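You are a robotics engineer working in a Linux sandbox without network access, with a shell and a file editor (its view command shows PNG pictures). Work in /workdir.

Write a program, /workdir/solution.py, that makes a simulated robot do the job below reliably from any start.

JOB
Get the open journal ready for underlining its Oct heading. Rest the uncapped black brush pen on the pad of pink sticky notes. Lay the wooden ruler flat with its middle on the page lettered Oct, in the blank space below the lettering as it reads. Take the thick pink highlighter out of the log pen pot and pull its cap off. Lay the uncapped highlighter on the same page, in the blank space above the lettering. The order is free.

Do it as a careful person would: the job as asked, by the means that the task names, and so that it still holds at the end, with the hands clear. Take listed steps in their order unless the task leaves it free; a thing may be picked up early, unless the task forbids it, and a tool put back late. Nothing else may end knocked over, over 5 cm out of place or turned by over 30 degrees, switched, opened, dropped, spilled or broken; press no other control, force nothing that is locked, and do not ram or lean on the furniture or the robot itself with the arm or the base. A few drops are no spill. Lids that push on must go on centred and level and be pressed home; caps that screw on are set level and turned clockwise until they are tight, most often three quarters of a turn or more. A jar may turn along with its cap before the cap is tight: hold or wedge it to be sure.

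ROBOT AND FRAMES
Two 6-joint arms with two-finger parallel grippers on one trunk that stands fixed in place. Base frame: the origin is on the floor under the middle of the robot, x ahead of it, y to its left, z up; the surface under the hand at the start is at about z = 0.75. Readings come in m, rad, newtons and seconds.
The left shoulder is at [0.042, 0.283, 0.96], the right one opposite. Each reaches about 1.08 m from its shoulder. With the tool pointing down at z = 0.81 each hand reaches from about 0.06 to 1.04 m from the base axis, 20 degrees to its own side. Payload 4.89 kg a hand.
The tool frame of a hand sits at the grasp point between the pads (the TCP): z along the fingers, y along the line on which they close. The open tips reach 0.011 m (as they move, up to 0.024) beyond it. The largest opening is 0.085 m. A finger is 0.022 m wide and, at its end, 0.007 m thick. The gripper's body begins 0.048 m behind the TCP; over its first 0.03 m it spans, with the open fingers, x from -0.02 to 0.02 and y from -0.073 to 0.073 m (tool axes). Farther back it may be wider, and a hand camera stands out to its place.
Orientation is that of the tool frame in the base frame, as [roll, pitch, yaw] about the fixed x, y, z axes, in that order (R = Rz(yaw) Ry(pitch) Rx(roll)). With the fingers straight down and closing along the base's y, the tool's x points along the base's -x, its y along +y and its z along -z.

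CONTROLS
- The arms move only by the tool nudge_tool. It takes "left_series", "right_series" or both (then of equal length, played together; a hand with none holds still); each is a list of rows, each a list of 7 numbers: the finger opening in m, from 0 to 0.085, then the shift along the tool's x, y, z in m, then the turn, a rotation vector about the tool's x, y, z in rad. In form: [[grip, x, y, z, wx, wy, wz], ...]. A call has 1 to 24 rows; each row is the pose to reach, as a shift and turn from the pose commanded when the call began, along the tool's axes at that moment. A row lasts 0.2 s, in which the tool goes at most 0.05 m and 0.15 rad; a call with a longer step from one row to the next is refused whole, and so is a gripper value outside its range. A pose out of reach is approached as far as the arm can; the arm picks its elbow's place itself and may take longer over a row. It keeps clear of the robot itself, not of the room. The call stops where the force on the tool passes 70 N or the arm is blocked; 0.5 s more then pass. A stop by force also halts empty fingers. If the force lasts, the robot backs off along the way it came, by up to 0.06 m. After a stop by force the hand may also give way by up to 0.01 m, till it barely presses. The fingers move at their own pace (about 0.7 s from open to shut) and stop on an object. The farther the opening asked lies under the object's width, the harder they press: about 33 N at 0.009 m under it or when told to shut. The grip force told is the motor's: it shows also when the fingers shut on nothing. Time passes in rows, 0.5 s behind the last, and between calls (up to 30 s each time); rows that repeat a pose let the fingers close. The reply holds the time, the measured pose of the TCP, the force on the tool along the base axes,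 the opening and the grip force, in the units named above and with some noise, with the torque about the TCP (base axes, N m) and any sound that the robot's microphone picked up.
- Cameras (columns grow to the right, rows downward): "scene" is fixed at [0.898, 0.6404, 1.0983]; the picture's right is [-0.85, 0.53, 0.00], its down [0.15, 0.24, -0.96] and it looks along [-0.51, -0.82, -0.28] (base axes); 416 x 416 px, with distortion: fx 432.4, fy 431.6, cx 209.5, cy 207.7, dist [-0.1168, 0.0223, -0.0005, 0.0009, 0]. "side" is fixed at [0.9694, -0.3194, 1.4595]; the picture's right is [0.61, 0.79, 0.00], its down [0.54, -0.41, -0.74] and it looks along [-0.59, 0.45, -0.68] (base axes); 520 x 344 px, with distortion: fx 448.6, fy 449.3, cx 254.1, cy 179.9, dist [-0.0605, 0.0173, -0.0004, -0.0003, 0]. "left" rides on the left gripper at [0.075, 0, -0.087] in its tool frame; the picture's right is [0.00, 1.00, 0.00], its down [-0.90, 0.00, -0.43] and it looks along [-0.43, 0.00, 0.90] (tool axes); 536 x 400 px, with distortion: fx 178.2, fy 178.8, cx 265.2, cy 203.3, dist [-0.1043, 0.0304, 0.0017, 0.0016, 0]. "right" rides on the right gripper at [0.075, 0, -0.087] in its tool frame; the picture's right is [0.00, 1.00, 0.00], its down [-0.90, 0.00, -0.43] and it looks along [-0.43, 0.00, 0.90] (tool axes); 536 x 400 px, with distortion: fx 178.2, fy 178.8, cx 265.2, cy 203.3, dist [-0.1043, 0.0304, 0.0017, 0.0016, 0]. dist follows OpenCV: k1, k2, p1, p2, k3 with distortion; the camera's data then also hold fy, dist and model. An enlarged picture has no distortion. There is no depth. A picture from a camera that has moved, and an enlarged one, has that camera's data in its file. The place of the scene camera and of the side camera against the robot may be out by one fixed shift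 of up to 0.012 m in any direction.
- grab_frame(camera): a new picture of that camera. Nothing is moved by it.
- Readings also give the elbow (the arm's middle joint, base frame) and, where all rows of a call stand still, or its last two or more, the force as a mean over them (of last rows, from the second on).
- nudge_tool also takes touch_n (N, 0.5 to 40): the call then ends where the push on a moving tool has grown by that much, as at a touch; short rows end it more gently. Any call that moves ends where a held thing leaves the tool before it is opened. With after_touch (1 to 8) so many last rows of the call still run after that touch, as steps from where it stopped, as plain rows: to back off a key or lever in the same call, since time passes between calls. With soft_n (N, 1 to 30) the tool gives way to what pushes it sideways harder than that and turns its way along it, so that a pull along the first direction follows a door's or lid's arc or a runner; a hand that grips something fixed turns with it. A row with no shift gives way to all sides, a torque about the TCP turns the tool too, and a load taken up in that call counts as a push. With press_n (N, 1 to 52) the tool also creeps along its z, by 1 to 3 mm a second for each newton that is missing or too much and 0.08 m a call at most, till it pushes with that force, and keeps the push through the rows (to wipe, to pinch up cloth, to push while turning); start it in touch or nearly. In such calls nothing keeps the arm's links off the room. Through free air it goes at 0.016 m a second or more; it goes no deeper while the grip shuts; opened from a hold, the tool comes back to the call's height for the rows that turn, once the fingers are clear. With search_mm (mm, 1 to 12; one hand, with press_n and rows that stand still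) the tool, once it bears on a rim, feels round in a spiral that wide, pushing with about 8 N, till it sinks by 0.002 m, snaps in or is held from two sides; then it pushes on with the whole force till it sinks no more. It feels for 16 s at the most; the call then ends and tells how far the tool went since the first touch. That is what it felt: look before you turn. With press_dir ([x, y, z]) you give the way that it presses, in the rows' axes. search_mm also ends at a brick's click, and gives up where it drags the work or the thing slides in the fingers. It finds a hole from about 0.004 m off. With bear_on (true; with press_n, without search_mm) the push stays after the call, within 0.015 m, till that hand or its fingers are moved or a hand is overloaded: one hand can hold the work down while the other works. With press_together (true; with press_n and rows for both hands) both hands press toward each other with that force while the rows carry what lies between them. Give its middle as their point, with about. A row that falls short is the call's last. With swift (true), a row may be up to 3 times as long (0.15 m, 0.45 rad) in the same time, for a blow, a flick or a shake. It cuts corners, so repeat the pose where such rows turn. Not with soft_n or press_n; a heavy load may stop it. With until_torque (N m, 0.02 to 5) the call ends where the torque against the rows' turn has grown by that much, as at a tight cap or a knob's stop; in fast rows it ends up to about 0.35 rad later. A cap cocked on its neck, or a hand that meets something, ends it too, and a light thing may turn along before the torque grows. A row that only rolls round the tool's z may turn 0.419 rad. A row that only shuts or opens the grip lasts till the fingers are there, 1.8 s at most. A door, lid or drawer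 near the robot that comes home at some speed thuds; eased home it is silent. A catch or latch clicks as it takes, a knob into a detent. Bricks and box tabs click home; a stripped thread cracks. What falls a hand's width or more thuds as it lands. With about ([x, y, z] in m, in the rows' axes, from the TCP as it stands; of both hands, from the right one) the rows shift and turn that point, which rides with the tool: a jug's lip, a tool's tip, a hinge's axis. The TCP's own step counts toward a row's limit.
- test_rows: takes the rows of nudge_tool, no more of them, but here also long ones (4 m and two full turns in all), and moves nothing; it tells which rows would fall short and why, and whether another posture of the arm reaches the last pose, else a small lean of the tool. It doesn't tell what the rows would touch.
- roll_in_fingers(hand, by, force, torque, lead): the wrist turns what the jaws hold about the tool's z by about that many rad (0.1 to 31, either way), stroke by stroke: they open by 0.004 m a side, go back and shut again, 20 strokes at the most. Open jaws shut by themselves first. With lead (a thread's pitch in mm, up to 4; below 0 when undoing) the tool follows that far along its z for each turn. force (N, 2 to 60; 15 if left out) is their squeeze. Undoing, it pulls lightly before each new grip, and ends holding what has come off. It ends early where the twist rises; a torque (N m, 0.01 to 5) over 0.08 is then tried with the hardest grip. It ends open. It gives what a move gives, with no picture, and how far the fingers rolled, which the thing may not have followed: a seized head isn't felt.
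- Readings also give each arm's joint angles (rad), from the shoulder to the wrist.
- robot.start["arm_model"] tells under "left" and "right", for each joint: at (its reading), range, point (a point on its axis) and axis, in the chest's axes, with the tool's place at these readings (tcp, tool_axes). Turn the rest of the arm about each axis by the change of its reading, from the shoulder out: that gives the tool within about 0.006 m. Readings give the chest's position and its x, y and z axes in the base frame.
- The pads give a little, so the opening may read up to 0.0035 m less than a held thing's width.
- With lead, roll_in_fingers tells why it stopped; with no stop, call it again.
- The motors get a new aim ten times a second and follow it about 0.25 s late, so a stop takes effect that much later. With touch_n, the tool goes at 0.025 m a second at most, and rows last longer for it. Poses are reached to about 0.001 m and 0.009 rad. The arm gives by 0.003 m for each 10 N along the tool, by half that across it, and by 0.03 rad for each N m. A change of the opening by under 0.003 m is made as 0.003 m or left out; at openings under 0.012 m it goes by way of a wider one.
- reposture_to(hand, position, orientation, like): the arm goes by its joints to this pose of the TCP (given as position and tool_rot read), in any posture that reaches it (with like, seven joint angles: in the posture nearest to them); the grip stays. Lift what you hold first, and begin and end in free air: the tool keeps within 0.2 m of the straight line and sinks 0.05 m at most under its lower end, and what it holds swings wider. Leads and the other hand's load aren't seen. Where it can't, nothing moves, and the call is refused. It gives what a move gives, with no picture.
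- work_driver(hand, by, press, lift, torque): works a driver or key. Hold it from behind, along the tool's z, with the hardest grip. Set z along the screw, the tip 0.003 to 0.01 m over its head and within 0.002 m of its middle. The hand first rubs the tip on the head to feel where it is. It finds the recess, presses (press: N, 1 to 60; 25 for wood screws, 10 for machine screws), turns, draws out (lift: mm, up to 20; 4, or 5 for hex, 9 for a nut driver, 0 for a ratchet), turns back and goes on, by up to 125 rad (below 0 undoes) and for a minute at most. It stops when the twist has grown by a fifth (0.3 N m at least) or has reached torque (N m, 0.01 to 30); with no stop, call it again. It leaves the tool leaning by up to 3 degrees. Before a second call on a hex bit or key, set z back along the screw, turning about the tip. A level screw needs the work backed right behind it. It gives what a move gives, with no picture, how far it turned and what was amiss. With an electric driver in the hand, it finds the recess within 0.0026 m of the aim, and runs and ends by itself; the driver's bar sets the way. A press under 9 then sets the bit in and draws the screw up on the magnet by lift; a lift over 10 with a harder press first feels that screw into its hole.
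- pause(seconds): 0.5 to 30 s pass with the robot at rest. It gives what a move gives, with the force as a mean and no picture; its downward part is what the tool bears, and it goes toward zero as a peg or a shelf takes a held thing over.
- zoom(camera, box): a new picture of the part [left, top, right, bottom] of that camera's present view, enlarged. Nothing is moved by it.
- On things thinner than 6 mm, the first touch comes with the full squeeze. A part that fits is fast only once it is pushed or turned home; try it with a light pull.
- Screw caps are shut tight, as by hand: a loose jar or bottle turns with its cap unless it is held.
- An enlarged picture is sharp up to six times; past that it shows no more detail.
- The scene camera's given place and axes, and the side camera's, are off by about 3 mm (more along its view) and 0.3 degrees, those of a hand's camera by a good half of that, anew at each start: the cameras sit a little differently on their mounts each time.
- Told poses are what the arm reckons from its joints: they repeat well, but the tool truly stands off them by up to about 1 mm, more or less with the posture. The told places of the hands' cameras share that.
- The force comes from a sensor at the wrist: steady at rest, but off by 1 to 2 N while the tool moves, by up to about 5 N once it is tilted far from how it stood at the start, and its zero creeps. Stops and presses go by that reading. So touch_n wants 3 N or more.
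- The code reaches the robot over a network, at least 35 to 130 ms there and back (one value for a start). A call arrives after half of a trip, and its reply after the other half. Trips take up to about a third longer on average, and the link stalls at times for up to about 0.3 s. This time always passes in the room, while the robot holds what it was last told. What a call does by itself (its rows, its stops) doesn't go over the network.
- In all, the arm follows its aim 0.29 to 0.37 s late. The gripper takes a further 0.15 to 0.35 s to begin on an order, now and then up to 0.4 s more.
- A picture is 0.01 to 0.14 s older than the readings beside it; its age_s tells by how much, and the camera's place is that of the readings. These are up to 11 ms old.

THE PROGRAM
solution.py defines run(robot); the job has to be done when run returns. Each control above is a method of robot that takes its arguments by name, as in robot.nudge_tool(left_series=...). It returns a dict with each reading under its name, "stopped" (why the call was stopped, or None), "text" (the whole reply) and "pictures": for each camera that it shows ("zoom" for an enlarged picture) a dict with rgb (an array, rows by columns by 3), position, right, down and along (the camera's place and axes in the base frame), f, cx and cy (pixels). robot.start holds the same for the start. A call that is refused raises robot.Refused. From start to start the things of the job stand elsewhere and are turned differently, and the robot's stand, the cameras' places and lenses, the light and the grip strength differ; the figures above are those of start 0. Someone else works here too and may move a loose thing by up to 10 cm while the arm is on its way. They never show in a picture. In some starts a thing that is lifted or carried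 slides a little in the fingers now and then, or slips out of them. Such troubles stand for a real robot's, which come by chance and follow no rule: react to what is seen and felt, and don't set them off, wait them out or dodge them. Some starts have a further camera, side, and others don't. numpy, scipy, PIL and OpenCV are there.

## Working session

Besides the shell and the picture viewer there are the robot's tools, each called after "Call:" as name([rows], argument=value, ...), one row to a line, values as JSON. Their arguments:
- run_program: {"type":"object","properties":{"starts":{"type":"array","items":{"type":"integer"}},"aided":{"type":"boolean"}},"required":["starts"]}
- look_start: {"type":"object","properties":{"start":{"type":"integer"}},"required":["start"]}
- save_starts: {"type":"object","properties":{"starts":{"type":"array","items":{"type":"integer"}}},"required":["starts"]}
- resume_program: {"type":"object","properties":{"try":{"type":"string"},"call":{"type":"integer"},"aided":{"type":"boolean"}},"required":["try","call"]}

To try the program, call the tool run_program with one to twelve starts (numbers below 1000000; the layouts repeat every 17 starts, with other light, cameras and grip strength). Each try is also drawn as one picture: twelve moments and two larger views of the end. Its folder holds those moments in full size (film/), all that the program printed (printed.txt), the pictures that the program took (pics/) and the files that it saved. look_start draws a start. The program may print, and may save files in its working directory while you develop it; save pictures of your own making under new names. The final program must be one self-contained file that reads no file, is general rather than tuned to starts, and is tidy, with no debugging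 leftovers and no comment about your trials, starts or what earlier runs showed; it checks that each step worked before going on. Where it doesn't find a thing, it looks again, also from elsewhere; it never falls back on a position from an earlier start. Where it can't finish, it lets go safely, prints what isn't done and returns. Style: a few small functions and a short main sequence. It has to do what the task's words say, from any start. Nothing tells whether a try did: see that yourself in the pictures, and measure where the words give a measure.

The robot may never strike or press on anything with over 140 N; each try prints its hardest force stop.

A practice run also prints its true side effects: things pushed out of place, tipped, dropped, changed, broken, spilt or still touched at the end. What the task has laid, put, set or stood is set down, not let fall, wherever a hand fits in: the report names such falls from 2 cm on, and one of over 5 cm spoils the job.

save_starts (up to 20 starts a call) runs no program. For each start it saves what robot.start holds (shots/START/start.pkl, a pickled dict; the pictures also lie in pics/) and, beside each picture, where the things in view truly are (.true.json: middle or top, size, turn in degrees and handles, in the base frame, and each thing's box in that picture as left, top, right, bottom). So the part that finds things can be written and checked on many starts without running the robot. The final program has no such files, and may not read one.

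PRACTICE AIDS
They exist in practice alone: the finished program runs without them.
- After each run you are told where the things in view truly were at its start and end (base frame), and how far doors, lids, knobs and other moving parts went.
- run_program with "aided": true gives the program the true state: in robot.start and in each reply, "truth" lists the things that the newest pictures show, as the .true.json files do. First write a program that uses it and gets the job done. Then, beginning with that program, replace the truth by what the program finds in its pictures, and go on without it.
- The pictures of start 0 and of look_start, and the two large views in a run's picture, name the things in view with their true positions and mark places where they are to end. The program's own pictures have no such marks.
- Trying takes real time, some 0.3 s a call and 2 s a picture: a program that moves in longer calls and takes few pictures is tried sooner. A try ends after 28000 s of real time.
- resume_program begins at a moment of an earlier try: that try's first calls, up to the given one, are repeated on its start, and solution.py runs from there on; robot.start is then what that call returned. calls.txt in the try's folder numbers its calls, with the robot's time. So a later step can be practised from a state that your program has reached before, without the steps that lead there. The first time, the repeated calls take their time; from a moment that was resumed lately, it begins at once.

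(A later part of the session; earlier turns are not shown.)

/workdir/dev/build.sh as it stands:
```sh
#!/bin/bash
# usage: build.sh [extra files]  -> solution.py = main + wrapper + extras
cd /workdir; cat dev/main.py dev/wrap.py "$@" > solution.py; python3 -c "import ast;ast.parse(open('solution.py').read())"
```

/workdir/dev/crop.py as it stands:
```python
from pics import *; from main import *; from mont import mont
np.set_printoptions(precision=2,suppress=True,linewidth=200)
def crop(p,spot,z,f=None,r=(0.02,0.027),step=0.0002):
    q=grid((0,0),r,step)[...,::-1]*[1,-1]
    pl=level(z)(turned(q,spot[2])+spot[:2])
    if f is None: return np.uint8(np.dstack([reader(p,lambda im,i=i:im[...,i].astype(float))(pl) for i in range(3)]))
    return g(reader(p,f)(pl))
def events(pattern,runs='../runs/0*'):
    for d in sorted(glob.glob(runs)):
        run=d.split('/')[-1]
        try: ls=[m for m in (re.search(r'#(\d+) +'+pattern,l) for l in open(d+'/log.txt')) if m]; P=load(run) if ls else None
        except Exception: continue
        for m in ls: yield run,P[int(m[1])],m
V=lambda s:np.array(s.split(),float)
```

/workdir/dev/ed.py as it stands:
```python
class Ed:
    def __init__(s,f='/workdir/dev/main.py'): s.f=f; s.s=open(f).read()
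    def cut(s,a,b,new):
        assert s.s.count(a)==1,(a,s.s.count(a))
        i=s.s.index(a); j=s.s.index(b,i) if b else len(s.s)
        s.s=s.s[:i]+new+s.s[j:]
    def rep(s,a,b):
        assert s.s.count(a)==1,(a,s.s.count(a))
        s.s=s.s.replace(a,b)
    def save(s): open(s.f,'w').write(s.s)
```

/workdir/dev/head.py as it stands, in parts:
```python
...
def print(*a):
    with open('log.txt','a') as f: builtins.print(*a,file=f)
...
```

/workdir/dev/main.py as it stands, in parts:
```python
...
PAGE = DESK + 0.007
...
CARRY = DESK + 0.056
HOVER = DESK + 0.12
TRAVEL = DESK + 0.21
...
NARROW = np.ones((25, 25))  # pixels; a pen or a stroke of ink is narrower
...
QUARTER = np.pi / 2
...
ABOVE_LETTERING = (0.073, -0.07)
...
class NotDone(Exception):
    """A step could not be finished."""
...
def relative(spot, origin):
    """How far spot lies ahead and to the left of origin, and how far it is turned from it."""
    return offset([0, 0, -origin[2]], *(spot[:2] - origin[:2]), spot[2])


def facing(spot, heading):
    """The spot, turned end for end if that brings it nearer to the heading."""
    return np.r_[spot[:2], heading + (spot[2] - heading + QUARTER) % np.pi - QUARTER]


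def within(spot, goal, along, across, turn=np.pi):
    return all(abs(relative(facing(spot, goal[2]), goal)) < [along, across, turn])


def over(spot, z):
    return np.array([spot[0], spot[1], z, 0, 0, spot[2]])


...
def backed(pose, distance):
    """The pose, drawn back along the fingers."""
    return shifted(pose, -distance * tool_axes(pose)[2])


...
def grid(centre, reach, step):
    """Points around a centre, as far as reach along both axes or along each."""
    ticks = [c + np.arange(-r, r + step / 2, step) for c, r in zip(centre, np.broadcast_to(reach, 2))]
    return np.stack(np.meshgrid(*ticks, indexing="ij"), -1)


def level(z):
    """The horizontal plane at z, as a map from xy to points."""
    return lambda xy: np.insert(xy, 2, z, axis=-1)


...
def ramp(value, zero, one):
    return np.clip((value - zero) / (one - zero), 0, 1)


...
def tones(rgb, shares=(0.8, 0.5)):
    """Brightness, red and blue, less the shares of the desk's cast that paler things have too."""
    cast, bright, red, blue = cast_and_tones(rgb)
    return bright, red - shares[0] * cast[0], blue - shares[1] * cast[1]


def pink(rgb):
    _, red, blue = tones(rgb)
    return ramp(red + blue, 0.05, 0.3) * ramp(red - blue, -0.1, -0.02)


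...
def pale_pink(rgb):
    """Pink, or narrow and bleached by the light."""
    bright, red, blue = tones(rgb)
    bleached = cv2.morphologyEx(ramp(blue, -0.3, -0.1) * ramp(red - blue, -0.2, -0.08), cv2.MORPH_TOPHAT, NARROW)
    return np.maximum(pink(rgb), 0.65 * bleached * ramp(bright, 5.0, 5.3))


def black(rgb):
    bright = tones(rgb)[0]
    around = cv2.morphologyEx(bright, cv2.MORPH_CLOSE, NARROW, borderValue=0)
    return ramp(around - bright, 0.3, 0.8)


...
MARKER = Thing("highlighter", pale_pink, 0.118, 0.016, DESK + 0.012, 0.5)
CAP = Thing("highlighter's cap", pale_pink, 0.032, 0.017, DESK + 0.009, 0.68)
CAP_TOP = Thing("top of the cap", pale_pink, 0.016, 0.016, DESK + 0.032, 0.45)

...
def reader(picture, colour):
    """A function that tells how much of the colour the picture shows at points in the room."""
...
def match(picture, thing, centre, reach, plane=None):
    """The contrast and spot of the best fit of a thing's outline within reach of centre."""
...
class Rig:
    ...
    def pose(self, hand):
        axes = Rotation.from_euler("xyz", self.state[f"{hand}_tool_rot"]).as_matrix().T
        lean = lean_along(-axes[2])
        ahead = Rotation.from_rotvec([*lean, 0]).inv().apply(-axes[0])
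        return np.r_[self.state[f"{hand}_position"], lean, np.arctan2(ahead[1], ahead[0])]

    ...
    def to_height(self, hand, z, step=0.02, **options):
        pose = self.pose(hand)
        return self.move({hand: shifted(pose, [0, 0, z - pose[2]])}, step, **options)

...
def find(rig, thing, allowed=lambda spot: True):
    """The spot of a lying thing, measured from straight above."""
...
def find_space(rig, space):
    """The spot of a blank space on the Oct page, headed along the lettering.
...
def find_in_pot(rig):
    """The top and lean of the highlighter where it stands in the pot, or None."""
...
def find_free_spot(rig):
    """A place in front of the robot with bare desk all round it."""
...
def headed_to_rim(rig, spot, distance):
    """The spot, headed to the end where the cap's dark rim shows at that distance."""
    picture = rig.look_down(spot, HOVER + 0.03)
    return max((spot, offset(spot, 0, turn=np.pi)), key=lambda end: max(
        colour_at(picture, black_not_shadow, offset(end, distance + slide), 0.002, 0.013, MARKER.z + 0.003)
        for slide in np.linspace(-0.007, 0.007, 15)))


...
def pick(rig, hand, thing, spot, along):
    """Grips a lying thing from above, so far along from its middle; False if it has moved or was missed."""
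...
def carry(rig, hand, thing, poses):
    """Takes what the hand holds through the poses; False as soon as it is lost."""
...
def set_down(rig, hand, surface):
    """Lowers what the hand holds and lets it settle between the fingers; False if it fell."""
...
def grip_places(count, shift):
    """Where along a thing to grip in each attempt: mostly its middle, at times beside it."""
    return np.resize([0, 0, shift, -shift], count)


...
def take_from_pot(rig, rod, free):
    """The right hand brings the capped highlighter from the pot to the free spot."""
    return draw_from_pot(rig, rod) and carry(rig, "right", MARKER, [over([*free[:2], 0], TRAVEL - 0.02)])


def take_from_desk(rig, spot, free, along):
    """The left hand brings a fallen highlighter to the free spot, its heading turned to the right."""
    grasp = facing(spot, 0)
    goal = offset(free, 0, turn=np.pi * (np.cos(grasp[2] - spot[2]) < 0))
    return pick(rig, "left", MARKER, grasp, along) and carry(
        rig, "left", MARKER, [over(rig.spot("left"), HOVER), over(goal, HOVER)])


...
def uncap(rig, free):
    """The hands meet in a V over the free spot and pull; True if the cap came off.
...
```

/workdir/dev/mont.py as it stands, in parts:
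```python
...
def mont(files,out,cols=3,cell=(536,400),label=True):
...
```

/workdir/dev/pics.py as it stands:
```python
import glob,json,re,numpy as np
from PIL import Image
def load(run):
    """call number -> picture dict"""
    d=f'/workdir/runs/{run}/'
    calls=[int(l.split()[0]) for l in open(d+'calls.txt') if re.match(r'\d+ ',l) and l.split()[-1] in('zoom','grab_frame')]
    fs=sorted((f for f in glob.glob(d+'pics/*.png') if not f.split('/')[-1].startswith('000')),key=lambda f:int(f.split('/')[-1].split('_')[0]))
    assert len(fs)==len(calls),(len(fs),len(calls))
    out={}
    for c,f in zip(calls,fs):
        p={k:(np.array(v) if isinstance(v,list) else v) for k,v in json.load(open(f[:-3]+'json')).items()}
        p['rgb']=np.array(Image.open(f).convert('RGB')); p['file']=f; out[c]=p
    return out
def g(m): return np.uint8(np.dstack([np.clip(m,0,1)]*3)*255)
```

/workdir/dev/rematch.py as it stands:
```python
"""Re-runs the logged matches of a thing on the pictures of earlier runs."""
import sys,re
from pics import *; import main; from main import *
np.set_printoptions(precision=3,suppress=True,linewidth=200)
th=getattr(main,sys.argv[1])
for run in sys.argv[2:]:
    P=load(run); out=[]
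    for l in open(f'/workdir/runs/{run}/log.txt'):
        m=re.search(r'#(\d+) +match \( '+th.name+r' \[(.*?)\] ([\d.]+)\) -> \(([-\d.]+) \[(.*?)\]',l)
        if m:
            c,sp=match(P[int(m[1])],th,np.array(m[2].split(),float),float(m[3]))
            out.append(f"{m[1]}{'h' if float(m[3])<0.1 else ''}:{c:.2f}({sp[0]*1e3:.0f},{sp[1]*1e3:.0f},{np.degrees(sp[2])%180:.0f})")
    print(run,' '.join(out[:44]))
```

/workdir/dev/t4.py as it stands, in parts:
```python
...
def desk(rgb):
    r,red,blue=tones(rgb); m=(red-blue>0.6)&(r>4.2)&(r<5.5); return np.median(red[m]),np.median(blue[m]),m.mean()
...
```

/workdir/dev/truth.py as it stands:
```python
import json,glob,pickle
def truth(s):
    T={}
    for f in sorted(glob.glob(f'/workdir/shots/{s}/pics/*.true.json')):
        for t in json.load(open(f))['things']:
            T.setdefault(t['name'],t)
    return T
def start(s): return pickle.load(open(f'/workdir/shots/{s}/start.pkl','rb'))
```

```bash
cd /workdir/runs; for d in 01[1-9]* 02*; do [ -f $d/log.txt ] && grep -A3 "left the tool" $d/log.txt | grep -E "carry.*False|pull_apart|INJ" | grep -oE "pen|ruler|cap|CAP|highlighter[) ]|pull_apart" | tr '\n' ' ' | sed "s/^/$d: /;s/$/\n/"; done; cd ../dev; cat > t2.py <<'EOF'
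from crop import *
P=load('021_start24'); ims=[]
def v2(im):
    bright, red, blue = tones(im)
    pale = ramp(blue, -0.3, -0.1) * ramp(red - blue, -0.2, -0.08)
    return np.maximum(pink(im), np.minimum(0.9*cv2.morphologyEx(pale, cv2.MORPH_TOPHAT, NARROW)* ramp(bright, 5.0, 5.3), 2*cv2.dilate(pink(im),NARROW)))
for n,c in ((182,(0.462,0.084)),(186,(0.462,0.084)),(190,(0.609,0.418))):
    sp=np.r_[c,QUARTER]; ims+=[crop(P[n],sp,0.759,f,(0.04,0.054),0.0004) for f in (None,pink,pale_pink,v2)]
    print([round(float(match(P[n],T._replace(colour=f),c,0.03)[0]),2) for T in (CAP,CAP_TOP) for f in (pale_pink,v2)])
mont(ims,'v.png',4,(270,200))
EOF
python3 t2.py
```

```text
011_start0: ruler 
013_start0: ruler ruler 
014_start1: ruler cap 
014_start2: cap 
016_start1: ruler 
016_start10: ruler 
017_start6: ruler 
017_start7: highlighter) 
018_start14: ruler ruler highlighter  cap 
018_start16: CAP 
018_start3: ruler 
018_start7: cap 
019_start17: pull_apart pen ruler cap 
019_start18: ruler 
020_start23: ruler 
021_start25: CAP 
[0.46, 0.54, 0.43, 0.49]
[0.65, 0.87, 0.57, 0.75]
[0.71, 0.71, 0.84, 0.84]
```

View /workdir/dev/v.png

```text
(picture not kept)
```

```bash
cd /workdir/dev; cat > e1.py <<'EOF'
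from ed import Ed
e=Ed()
e.cut('def pale_pink(rgb):','def black(rgb):','''def pale_pink(rgb):
    """Pink, with the narrow parts next to it that the light bleaches."""
    bright, red, blue = tones(rgb)
    pale = ramp(blue, -0.3, -0.1) * ramp(red - blue, -0.2, -0.08)
    bleached = cv2.morphologyEx(pale, cv2.MORPH_TOPHAT, NARROW, iterations=2) * ramp(bright, 5.0, 5.3)
    return np.maximum(pink(rgb), np.minimum(0.9 * bleached, 3 * cv2.dilate(pink(rgb), NARROW) + 0.55))


''')
e.rep('''        if lost:
            find(rig, CAP, lambda spot: not within(spot, rig.last[MARKER], 0.07, 0.012))
        place = rig.last[CAP]
''','''        place = find(rig, CAP, farthest=0.21) if lost else rig.last[CAP]
''')
e.rep('''def find(rig, thing, allowed=lambda spot: True):
    """The spot of a lying thing, measured from straight above."""
''','''def find(rig, thing, farthest=np.inf):
    """The spot of a lying thing, measured from straight above, at most so far from where it was."""
''')
e.rep('''            if contrast > thing.contrast and norm(spot[:2] - guess[:2]) < 0.03 and allowed(spot):
                rig.last[thing] = spot
                return spot
            if contrast < 0.7 * thing.contrast:
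                break
''','''            if contrast < 0.7 * thing.contrast or distance(spot, rig.last.get(thing, spot)) > farthest:
                break
            if contrast > thing.contrast and distance(spot, guess) < 0.03:
                rig.last[thing] = spot
                return spot
''')
e.rep('norm(bodies[0][:2] - guess[:2]) < 0.015','distance(bodies[0], guess) < 0.015')
e.rep('''def offset(spot,''','''def distance(one, other):
    return norm(one[:2] - other[:2])


def offset(spot,''')
e.rep('def backed(pose, distance):','def backed(pose, by):'); e.rep('-distance * tool_axes','-by * tool_axes')
e.rep('def headed_to_rim(rig, spot, distance):','def headed_to_rim(rig, spot, ahead):'); e.rep('offset(end, distance + slide)','offset(end, ahead + slide)')
e.rep("dark rim shows at that distance.","dark rim shows so far from the middle.")
e.rep('DESK + 0.009, 0.68)','DESK + 0.009, 0.62)')
e.cut('def take_from_desk(','def take_barrel','''def take_from_desk(rig, spot, free):
    """The left hand brings the capped highlighter from where it fell to the free spot, cap to the right."""
    spot = headed_to_rim(rig, spot, 0.031)
    grasp = facing(spot, 0)
    goal = offset(free, 0, turn=np.pi * (np.cos(grasp[2] - spot[2]) < 0))
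    return pick(rig, "left", MARKER, grasp, 0) and carry(
        rig, "left", MARKER, [over(rig.spot("left"), HOVER), over(goal, HOVER)])


''')
e.cut('def put_parts_down(','    rig.to_height("left", TRAVEL)','''def way_up_the_page(start, goal):
    """The barrel goes end first: if it fell sideways onto an edge, it would roll off the desk."""
    return [np.r_[start[:2], goal[2] + QUARTER], offset(goal, 0, turn=QUARTER), goal]


def put_parts_down(rig, goal, free):
    """The left hand lays the barrel at goal, the right stands the cap at free; True if the barrel was laid."""
    laid = deliver(rig, "left", MARKER, way_up_the_page((free + goal) / 2, goal), PAGE)
''')
e.cut('def transfer(','def grip_places','''def deliver(rig, hand, thing, way, surface, along=0.0, height=CARRY):
    """Carries a thing through the spots of a way and lays it at the last; False on a slip."""
    poses = [rig.pose(hand)]
    for spot in way:
        poses.append(over(offset(facing(spot, np.clip(poses[-1][5], -0.9, 0.9)), along), height))
    return carry(rig, hand, thing, poses[1:]) and set_down(rig, hand, surface)


def transfer(rig, thing, spot, way, surface, along=0.0, height=CARRY):
    """Picks up a lying thing and delivers it; False on a miss or slip."""
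    hand = "left" if spot[1] + way[-1][1] > 0 else "right"
    return (pick(rig, hand, thing, facing(spot, 0), along)
            and deliver(rig, hand, thing, [spot, *way], surface, along, height))


''')
e.cut('def lay_highlighter(rig):','def stand_cap','''def fetch_and_uncap(rig, goal):
    """Takes the capped highlighter from the pot, or from where it fell, and lays it uncapped at goal."""
    rod = find_in_pot(rig)
    spot = find(rig, MARKER) if rod is None else None
    free = find_free_spot(rig)
    taken = take_from_desk(rig, spot, free) if rod is None else take_from_pot(rig, rod, free)
    return taken and uncap(rig, free) and put_parts_down(rig, goal, free)


def lay_highlighter(rig):
    fell = False
    for attempt, along in enumerate(grip_places(12, 0.02)):
        goal = find_space(rig, ABOVE_LETTERING)
        if CAP not in rig.last:
            fell = not fetch_and_uncap(rig, goal)
            continue
        spot = find(rig, MARKER)
        if within(spot, goal, 0.018, 0.016, 0.3) and not fell:
            return attempt > 0
        clear_of_pot = offset(goal, 0, min(relative(spot, goal)[1], -0.1))
        fell = not transfer(rig, MARKER, spot, way_up_the_page(clear_of_pot, goal), PAGE, along, CARRY + 0.01)
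    raise NotDone("the highlighter does not lie uncapped above the lettering")


''')
e.save()
EOF
python3 e1.py; grep -n "distance" main.py | head -20; R="014_start1 014_start2 017_start7 018_start16 020_start21 021_start24"; for t in CAP CAP_TOP MARKER; do python3 rematch.py $t $R | sed -E 's/\([-0-9,]+\)//g' | cut -c1-200; done
```

```text
50:def distance(one, other):
439:            if contrast < 0.7 * thing.contrast or distance(spot, rig.last.get(thing, spot)) > farthest:
441:            if contrast > thing.contrast and distance(spot, guess) < 0.03:
471:        if contrast > 0.4 and distance(bodies[0], guess) < 0.015:
492:    room = np.minimum(ndimage.distance_transform_edt(ndimage.median_filter(bare, 3)) * 0.003, 0.125)
014_start1 210h:0.00 212:0.93 214:0.97 236h:0.55 251h:0.54 266h:0.55 281h:0.55
014_start2 100h:0.94 116h:0.93
017_start7 142h:0.48 194h:0.49 236h:0.48 278h:0.48
018_start16 134h:0.96 136:0.92 138:0.94 142h:0.95 163h:0.48 179h:0.46
020_start21 152h:0.00 156:0.94 158:0.95 162h:0.97 166h:0.86 182h:0.95 184:0.96 188h:0.95 210h:0.49 253h:0.47 269h:0.48
021_start24 105h:1.00 107:0.98 109:0.99 113h:1.00 119h:0.85 136h:0.92 138:0.89 142h:0.90 164h:0.52 182h:0.89 184:0.88 186:0.87 188:0.69 190:0.68 194h:0.59 198h:0.39 210h:0.48 212:0.69 214:0.70 218h:0.
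014_start1 208h:0.50 210h:0.00 234h:0.98 236h:0.97 249h:0.97 251h:0.97 264h:0.97 266h:0.97 279h:0.97 281h:0.95
014_start2 098h:0.80 100h:0.82 114h:0.81 116h:0.82
017_start7 140h:0.87 142h:0.86 192h:0.86 194h:0.83 234h:0.94 236h:0.86 276h:0.87 278h:0.88
018_start16 132h:0.29 134h:0.84 140h:0.84 142h:0.84 161h:0.88 163h:0.84 177h:0.88 179h:0.86
020_start21 150h:0.25 152h:0.00 160h:0.86 162h:0.84 180h:0.85 182h:0.83 186h:0.85 188h:0.85 208h:0.88 210h:0.87 251h:0.89 253h:0.87 267h:0.87 269h:0.88
021_start24 103h:0.21 105h:0.87 111h:0.87 113h:0.87 134h:0.79 136h:0.81 140h:0.81 142h:0.80 162h:0.93 164h:0.93 180h:0.80 182h:0.78 192h:0.61 194h:0.74 208h:0.66 210h:0.61 216h:0.55 218h:0.52 232h:0.4
014_start1 
014_start2 096:0.83 112:0.82
017_start7 098:0.84 100:0.83 102:0.19 104:0.37 106:0.36 114:0.84 116:0.84 124:0.34 126:0.35 128:0.84 136:0.38 138:0.35 154:0.85 156:0.84 158:0.39 160:0.35 168:0.85 170:0.84 178:0.34 180:0.35 182:0.34 
018_start16 130:0.80 175:0.82
020_start21 100:0.81 106h:0.13 115:0.75 117:0.60 123h:0.69 148:0.86 249:0.83 265:0.85
021_start24 101:0.86 246:0.85
```

```bash
cd /workdir/dev; sed -i 's/3 \* cv2.dilate(pink(rgb), NARROW) + 0.55))/4 * cv2.dilate(pink(rgb), NARROW)))/; s/DESK + 0.009, 0.62)/DESK + 0.009, 0.7)/' main.py; cat > t2.py <<'EOF'
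from crop import *
seen=set()
for run,p,m in list(events(r'match \( top of the cap .*-> \(([\d.]+) \[(.*?)\]'))[::-1]:
    if run not in seen:
        seen.add(run); c=V(m[3]); pk=reader(p,pink)(level(0.782)(grid(c[:2],0.012,0.0005))).max()
        print(run[1:3]+'_'+run[9:],f'{match(p,CAP_TOP,c,0.04)[0]:.2f}/{match(p,CAP,c,0.02)[0]:.2f}/{pk:.2f}',end=', ')
EOF
python3 t2.py
```

```text
21_25 0.96/0.56/1.00, 21_24 0.78/0.34/1.00, 20_23 0.94/0.53/1.00, 20_22 0.97/0.56/1.00, 20_21 0.88/0.48/1.00, 19_20 0.98/0.55/1.00, 19_19 0.87/0.47/1.00, 19_18 0.96/0.53/1.00, 19_17 0.86/0.98/1.00, 18_7 0.97/0.51/1.00, 18_3 0.97/0.54/1.00, 18_16 0.86/0.46/0.91, 18_15 0.86/0.47/1.00, 18_14 0.85/0.46/1.00, 17_8 0.87/0.47/1.00, 17_7 0.88/0.48/1.00, 17_6 0.94/0.52/1.00, 17_4 0.85/0.47/0.99, 17_13 0.86/0.47/0.95, 17_12 0.97/0.55/1.00, 16_9 0.86/0.47/0.98, 16_5 0.97/0.55/1.00, 16_2 0.86/0.48/1.00, 16_10 0.87/0.48/1.00, 16_1 0.96/0.52/1.00, 14_3 0.96/0.54/1.00, 14_2 0.82/0.93/1.00, 14_11 0.85/0.47/0.59, 14_1 0.95/0.55/1.00, 
```

```bash
cd /workdir/dev; sed -i 's/DESK + 0.032, 0.45)/DESK + 0.032, 0.55)/' main.py; python3 mkdrop.py 24:CAP/1/0.6,MARKER/5/0.3 25:MARKER/4/0.8 26:MARKER/6/0.6 27:MARKER/4/0.45;  ./build.sh dev/x_drop.py
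```

```text
(no output)
```

Call:
run_program(starts=[24,25,26,27], aided=true)

```text
start 24: the program ran to its end; ended at 412 s after 238 calls; force stops 0; side effects: none; picture: runs/022_start24/film.png
truly, at the start (base frame, m): purple-ink brush pen middle [0.628, 0.042, 0.761], turned -1.0 degrees; sticky notes middle [0.384, -0.28, 0.755], turned 175.0 degrees; ruler middle [0.402, 0.128, 0.751], turned -113.0 degrees; october page foot space top [0.592, 0.13, 0.757], turned -90.0 degrees; pink highlighter middle [0.73, 0.027, 0.818], turned 77.0 degrees; october page heading space top [0.728, 0.13, 0.757], turned -90.0 degrees; thermal printer design dial middle [0.679, -0.352, 0.807], turned to -0.0 degrees (shut -45.0, open 45.0); pencil middle [0.61, -0.2, 0.754], turned -12.0 degrees; thermal printer lid middle [0.749, -0.38, 0.805], turned to -0.0 degrees (shut 0.0, open 105.0); striped planet sticker middle [0.571, 0.229, 0.766], turned -90.0 degrees; thermal printer middle [0.692, -0.38, 0.778], turned -90.0 degrees; coral sunburst sticker middle [0.569, 0.255, 0.766], turned -90.0 degrees; pink highlighter cap middle [0.725, 0.035, 0.866], turned 77.0 degrees; purple pen cap middle [0.601, -0.112, 0.755], turned 32.0 degrees; tracker page fold middle [0.656, 0.217, 0.764], turned to 0.0 degrees (shut 0.0, open 60.0); tracker page fold middle [0.656, 0.241, 0.766], turned to -0.6 degrees (shut 0.0, open 60.0)
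truly, at the end (base frame, m): purple-ink brush pen middle [0.386, -0.279, 0.765], turned 0.0 degrees; sticky notes middle [0.384, -0.28, 0.755], turned 175.0 degrees; ruler middle [0.593, 0.103, 0.759], turned -91.0 degrees; october page foot space top [0.592, 0.13, 0.757], turned -90.0 degrees; pink highlighter middle [0.731, 0.135, 0.765], turned -180.0 degrees; october page heading space top [0.728, 0.13, 0.757], turned -90.0 degrees; gold tassel middle [0.553, 0.395, 0.751], turned -70.0 degrees; sticker pack end flap middle [0.585, 0.416, 0.759], turned to -0.0 degrees (shut 0.0, open 178.0); cherry sticker middle [0.586, 0.406, 0.758], turned -94.0 degrees; sticker sheet fold middle [0.591, 0.415, 0.758], turned to 0.9 degrees (shut 0.0, open 70.0); washi tape roll middle [0.585, 0.518, 0.757], turned -20.0 degrees; cupcake sticker middle [0.608, 0.448, 0.759], turned -94.0 degrees; cheesecake sticker middle [0.607, 0.418, 0.759], turned -94.0 degrees; macaron sticker middle [0.612, 0.379, 0.759], turned -91.0 degrees; sticker sheet fold middle [0.622, 0.413, 0.758], turned to 1.7 degrees (shut 0.0, open 70.0); sticker book cover middle [0.62, 0.395, 0.757], turned to -0.0 degrees (shut 0.0, open 175.0)
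truly, parts that move: thermal printer design dial turns from -45 (shut) to 45 (open) degrees: -0 at the start, -0 to -0 on the way, -0 at the end; thermal printer lid turns from 0 (shut) to 105 (open) degrees: -0 at the start, -0 to -0 on the way, -0 at the end; tracker page fold turns from 0 (shut) to 60 (open) degrees: 0 at the start, 0 to 0 on the way, 0 at the end; tracker page fold turns from 0 (shut) to 60 (open) degrees: -0.6 at the start, -0.6 to -0.6 on the way, -0.6 at the end; tracker page turns from 0 (shut) to 124 (open) degrees: -0.3 at the start, -28.9 to -0.3 on the way, -20.5 at the end; tracker page fold turns from 0 (shut) to 60 (open) degrees: 0.8 at the start, 0.8 to 0.8 on the way, 0.8 at the end; october page turns from 0 (shut) to 178 (open) degrees: -0 at the start, -0 to -0 on the way, -0 at the end; print key slides from 0 (shut) to 2 (open) mm: -0 at the start, -0 to -0 on the way, -0 at the end
Done.

start 25: the program ran to its end; ended at 267 s after 145 calls; force stops 0; side effects: none; picture: runs/022_start25/film.png
truly, at the start (base frame, m): purple-ink brush pen middle [0.628, -0.008, 0.761], turned -1.0 degrees; sticky notes middle [0.358, -0.04, 0.755], turned 114.0 degrees; ruler middle [0.392, 0.165, 0.751], turned -122.0 degrees; october page foot space top [0.592, 0.08, 0.757], turned -90.0 degrees; pink highlighter middle [0.73, -0.023, 0.818], turned 77.0 degrees; october page heading space top [0.728, 0.08, 0.757], turned -90.0 degrees; purple pen cap middle [0.601, -0.162, 0.755], turned 32.0 degrees; pink highlighter cap middle [0.725, -0.015, 0.866], turned 77.0 degrees; pencil middle [0.61, -0.25, 0.754], turned -12.0 degrees; macaron sticker middle [0.612, 0.329, 0.759], turned -91.0 degrees;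 sticker pack end flap middle [0.585, 0.366, 0.759], turned to -0.0 degrees (shut 0.0, open 178.0); sticker sheet fold middle [0.591, 0.365, 0.758], turned to 0.9 degrees (shut 0.0, open 70.0); striped planet sticker middle [0.571, 0.179, 0.766], turned -90.0 degrees; sticker book cover middle [0.62, 0.345, 0.757], turned to -0.0 degrees (shut 0.0, open 175.0); gold tassel middle [0.553, 0.345, 0.751], turned -70.0 degrees; cheesecake sticker middle [0.607, 0.368, 0.759], turned -94.0 degrees
truly, at the end (base frame, m): purple-ink brush pen middle [0.362, -0.038, 0.765], turned -58.0 degrees; sticky notes middle [0.358, -0.04, 0.755], turned 114.0 degrees; ruler middle [0.596, 0.054, 0.759], turned -90.0 degrees; october page foot space top [0.592, 0.08, 0.757], turned -90.0 degrees; pink highlighter middle [0.731, 0.084, 0.765], turned 0.0 degrees; october page heading space top [0.728, 0.08, 0.757], turned -90.0 degrees; washi tape roll middle [0.585, 0.468, 0.757], turned -20.0 degrees; sticker pack end flap middle [0.585, 0.366, 0.759], turned to -0.0 degrees (shut 0.0, open 178.0); gold tassel middle [0.553, 0.345, 0.751], turned -70.0 degrees; cherry sticker middle [0.586, 0.356, 0.758], turned -94.0 degrees; sticker sheet fold middle [0.591, 0.365, 0.758], turned to 0.9 degrees (shut 0.0, open 70.0); cupcake sticker middle [0.608, 0.398, 0.759], turned -94.0 degrees; thermal printer design dial middle [0.679, -0.402, 0.807], turned to -0.0 degrees (shut -45.0, open 45.0); cheesecake sticker middle [0.607, 0.368, 0.759], turned -94.0 degrees; sticker sheet fold middle [0.622, 0.363, 0.758], turned to 1.7 degrees (shut 0.0, open 70.0); macaron sticker middle [0.612, 0.329, 0.759], turned -91.0 degrees
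truly, parts that move: sticker pack end flap turns from 0 (shut) to 178 (open) degrees: -0 at the start, -0 to -0 on the way, -0 at the end; sticker sheet fold turns from 0 (shut) to 70 (open) degrees: 0.9 at the start, 0.9 to 0.9 on the way, 0.9 at the end; sticker book cover turns from 0 (shut) to 175 (open) degrees: -0 at the start, -0 to -0 on the way, -0 at the end; tracker page fold turns from 0 (shut) to 60 (open) degrees: -0.6 at the start, -0.6 to -0.6 on the way, -0.6 at the end; tracker page fold turns from 0 (shut) to 60 (open) degrees: 0 at the start, 0 to 0 on the way, 0 at the end; tracker page fold turns from 0 (shut) to 60 (open) degrees: 0.8 at the start, 0.8 to 0.9 on the way, 0.9 at the end; tracker page turns from 0 (shut) to 124 (open) degrees: -0.3 at the start, -24.8 to -0.3 on the way, -20.4 at the end; thermal printer design dial turns from -45 (shut) to 45 (open) degrees: -0 at the start, -0 to -0 on the way, -0 at the end
Done.

start 26: the program ran to its end; ended at 276 s after 147 calls; force stops 0; side effects: none; picture: runs/022_start26/film.png
truly, at the start (base frame, m): purple-ink brush pen middle [0.628, -0.008, 0.761], turned -1.0 degrees; sticky notes middle [0.321, -0.242, 0.755], turned -126.0 degrees; ruler middle [0.364, 0.31, 0.751], turned 50.0 degrees; october page foot space top [0.592, 0.08, 0.757], turned -90.0 degrees; pink highlighter middle [0.73, -0.023, 0.818], turned 77.0 degrees; october page heading space top [0.728, 0.08, 0.757], turned -90.0 degrees; tracker page fold middle [0.656, 0.231, 0.763], turned to 0.8 degrees (shut 0.0, open 60.0); pink highlighter cap middle [0.725, -0.015, 0.866], turned 77.0 degrees; macaron sticker middle [0.612, 0.329, 0.759], turned -91.0 degrees; tracker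 page fold middle [0.656, 0.272, 0.759], turned to 0.9 degrees (shut 0.0, open 60.0); striped planet sticker middle [0.571, 0.179, 0.766], turned -90.0 degrees; earth sticker middle [0.675, 0.246, 0.762], turned -90.0 degrees; tracker page fold middle [0.656, 0.191, 0.766], turned to -0.6 degrees (shut 0.0, open 60.0); sticker book cover middle [0.62, 0.345, 0.757], turned to -0.0 degrees (shut 0.0, open 175.0); sticker pack end flap middle [0.585, 0.366, 0.759], turned to -0.0 degrees (shut 0.0, open 178.0); sticker sheet fold middle [0.591, 0.365, 0.758], turned to 0.9 degrees (shut 0.0, open 70.0)
truly, at the end (base frame, m): purple-ink brush pen middle [0.318, -0.24, 0.765], turned -1.0 degrees; sticky notes middle [0.321, -0.242, 0.755], turned -126.0 degrees; ruler middle [0.594, 0.052, 0.759], turned 90.0 degrees; october page foot space top [0.592, 0.08, 0.757], turned -90.0 degrees; pink highlighter middle [0.73, 0.083, 0.765], turned 0.0 degrees; october page heading space top [0.728, 0.08, 0.757], turned -90.0 degrees; washi tape roll middle [0.585, 0.468, 0.757], turned -20.0 degrees; sticker pack end flap middle [0.585, 0.366, 0.759], turned to -0.0 degrees (shut 0.0, open 178.0); gold tassel middle [0.553, 0.345, 0.751], turned -70.0 degrees; cherry sticker middle [0.586, 0.356, 0.758], turned -94.0 degrees; sticker sheet fold middle [0.591, 0.365, 0.758], turned to 0.9 degrees (shut 0.0, open 70.0); cupcake sticker middle [0.608, 0.398, 0.759], turned -94.0 degrees; thermal printer design dial middle [0.679, -0.402, 0.807], turned to -0.0 degrees (shut -45.0, open 45.0); cheesecake sticker middle [0.607, 0.368, 0.759], turned -94.0 degrees; orange star sticker middle [0.611, 0.527, 0.75], turned -97.0 degrees; sticker sheet fold middle [0.622, 0.363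, 0.758], turned to 1.7 degrees (shut 0.0, open 70.0)
truly, parts that move: tracker page fold turns from 0 (shut) to 60 (open) degrees: 0.8 at the start, 0.8 to 0.8 on the way, 0.8 at the end; tracker page fold turns from 0 (shut) to 60 (open) degrees: 0.9 at the start, 0.9 to 0.9 on the way, 0.9 at the end; tracker page fold turns from 0 (shut) to 60 (open) degrees: -0.6 at the start, -0.6 to -0.6 on the way, -0.6 at the end; sticker book cover turns from 0 (shut) to 175 (open) degrees: -0 at the start, -0 to -0 on the way, -0 at the end; sticker pack end flap turns from 0 (shut) to 178 (open) degrees: -0 at the start, -0 to -0 on the way, -0 at the end; sticker sheet fold turns from 0 (shut) to 70 (open) degrees: 0.9 at the start, 0.9 to 0.9 on the way, 0.9 at the end; tracker page fold turns from 0 (shut) to 60 (open) degrees: 0 at the start, 0 to 0 on the way, 0 at the end; tracker page turns from 0 (shut) to 124 (open) degrees: -0.3 at the start, -24.8 to -0.3 on the way, -23.4 at the end
Done.

start 27: the program ran to its end; ended at 269 s after 146 calls; force stops 0; side effects: none; picture: runs/022_start27/film.png
truly, at the start (base frame, m): purple-ink brush pen middle [0.678, -0.058, 0.761], turned -1.0 degrees; sticky notes middle [0.501, -0.14, 0.755], turned -104.0 degrees; ruler middle [0.41, 0.175, 0.751], turned 150.0 degrees; october page foot space top [0.642, 0.03, 0.757], turned -90.0 degrees; pink highlighter middle [0.78, -0.073, 0.818], turned 77.0 degrees; october page heading space top [0.778, 0.03, 0.757], turned -90.0 degrees; striped planet sticker middle [0.621, 0.129, 0.766], turned -90.0 degrees; macaron sticker middle [0.662, 0.279, 0.759], turned -91.0 degrees; tracker page fold middle [0.706, 0.181, 0.763], turned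 to 0.8 degrees (shut 0.0, open 60.0); sticker pack end flap middle [0.635, 0.316, 0.759], turned to -0.0 degrees (shut 0.0, open 178.0); tracker page fold middle [0.706, 0.222, 0.759], turned to 0.9 degrees (shut 0.0, open 60.0); sticker sheet fold middle [0.641, 0.315, 0.758], turned to 0.9 degrees (shut 0.0, open 70.0); gold tassel middle [0.603, 0.295, 0.751], turned -70.0 degrees; sticker book cover middle [0.67, 0.295, 0.757], turned to -0.0 degrees (shut 0.0, open 175.0); cheesecake sticker middle [0.657, 0.318, 0.759], turned -94.0 degrees; tracker page fold middle [0.706, 0.141, 0.766], turned to -0.6 degrees (shut 0.0, open 60.0)
truly, at the end (base frame, m): purple-ink brush pen middle [0.501, -0.137, 0.765], turned 0.0 degrees; sticky notes middle [0.501, -0.14, 0.755], turned -104.0 degrees; ruler middle [0.642, 0.001, 0.759], turned 90.0 degrees; october page foot space top [0.642, 0.03, 0.757], turned -90.0 degrees; pink highlighter middle [0.779, 0.031, 0.765], turned -180.0 degrees; october page heading space top [0.778, 0.03, 0.757], turned -90.0 degrees; washi tape roll middle [0.635, 0.418, 0.757], turned -20.0 degrees; sticker pack end flap middle [0.635, 0.316, 0.759], turned to -0.0 degrees (shut 0.0, open 178.0); gold tassel middle [0.603, 0.295, 0.751], turned -70.0 degrees; cupcake sticker middle [0.658, 0.348, 0.759], turned -94.0 degrees; sticker sheet fold middle [0.641, 0.315, 0.758], turned to 0.9 degrees (shut 0.0, open 70.0); thermal printer design dial middle [0.729, -0.452, 0.807], turned to -0.0 degrees (shut -45.0, open 45.0); goals card middle [0.62, 0.615, 0.75], turned -85.0 degrees; cheesecake sticker middle [0.657, 0.318, 0.759], turned -94.0 degrees; pencil middle [0.66, -0.3, 0.754], turned -12.0 degrees; sticker sheet fold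 middle [0.672, 0.313, 0.758], turned to 1.7 degrees (shut 0.0, open 70.0)
truly, parts that move: tracker page fold turns from 0 (shut) to 60 (open) degrees: 0.8 at the start, 0.8 to 0.8 on the way, 0.8 at the end; sticker pack end flap turns from 0 (shut) to 178 (open) degrees: -0 at the start, -0 to -0 on the way, -0 at the end; tracker page fold turns from 0 (shut) to 60 (open) degrees: 0.9 at the start, 0.9 to 0.9 on the way, 0.9 at the end; sticker sheet fold turns from 0 (shut) to 70 (open) degrees: 0.9 at the start, 0.9 to 0.9 on the way, 0.9 at the end; sticker book cover turns from 0 (shut) to 175 (open) degrees: -0 at the start, -0 to -0 on the way, -0 at the end; tracker page fold turns from 0 (shut) to 60 (open) degrees: -0.6 at the start, -0.6 to -0.6 on the way, -0.6 at the end; tracker page fold turns from 0 (shut) to 60 (open) degrees: 0 at the start, 0 to 0 on the way, 0 at the end; journal cover turns from 179 (shut) to 0 (open) degrees: -0 at the start, -0 to -0 on the way, -0 at the end
Done.
```

```bash
cd /workdir/dev; ./build.sh; tail -8 ../solution.py | head -3
```

```text
    if s.holds(hand) or opening < 0.001: _log('grip', hand, s.state[hand + '_gripper_width'], s.state[hand + '_gripper_force'], s.state[hand + '_position'], s.state[hand + '_force'])
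Rig.grip = _g
_run = run
```

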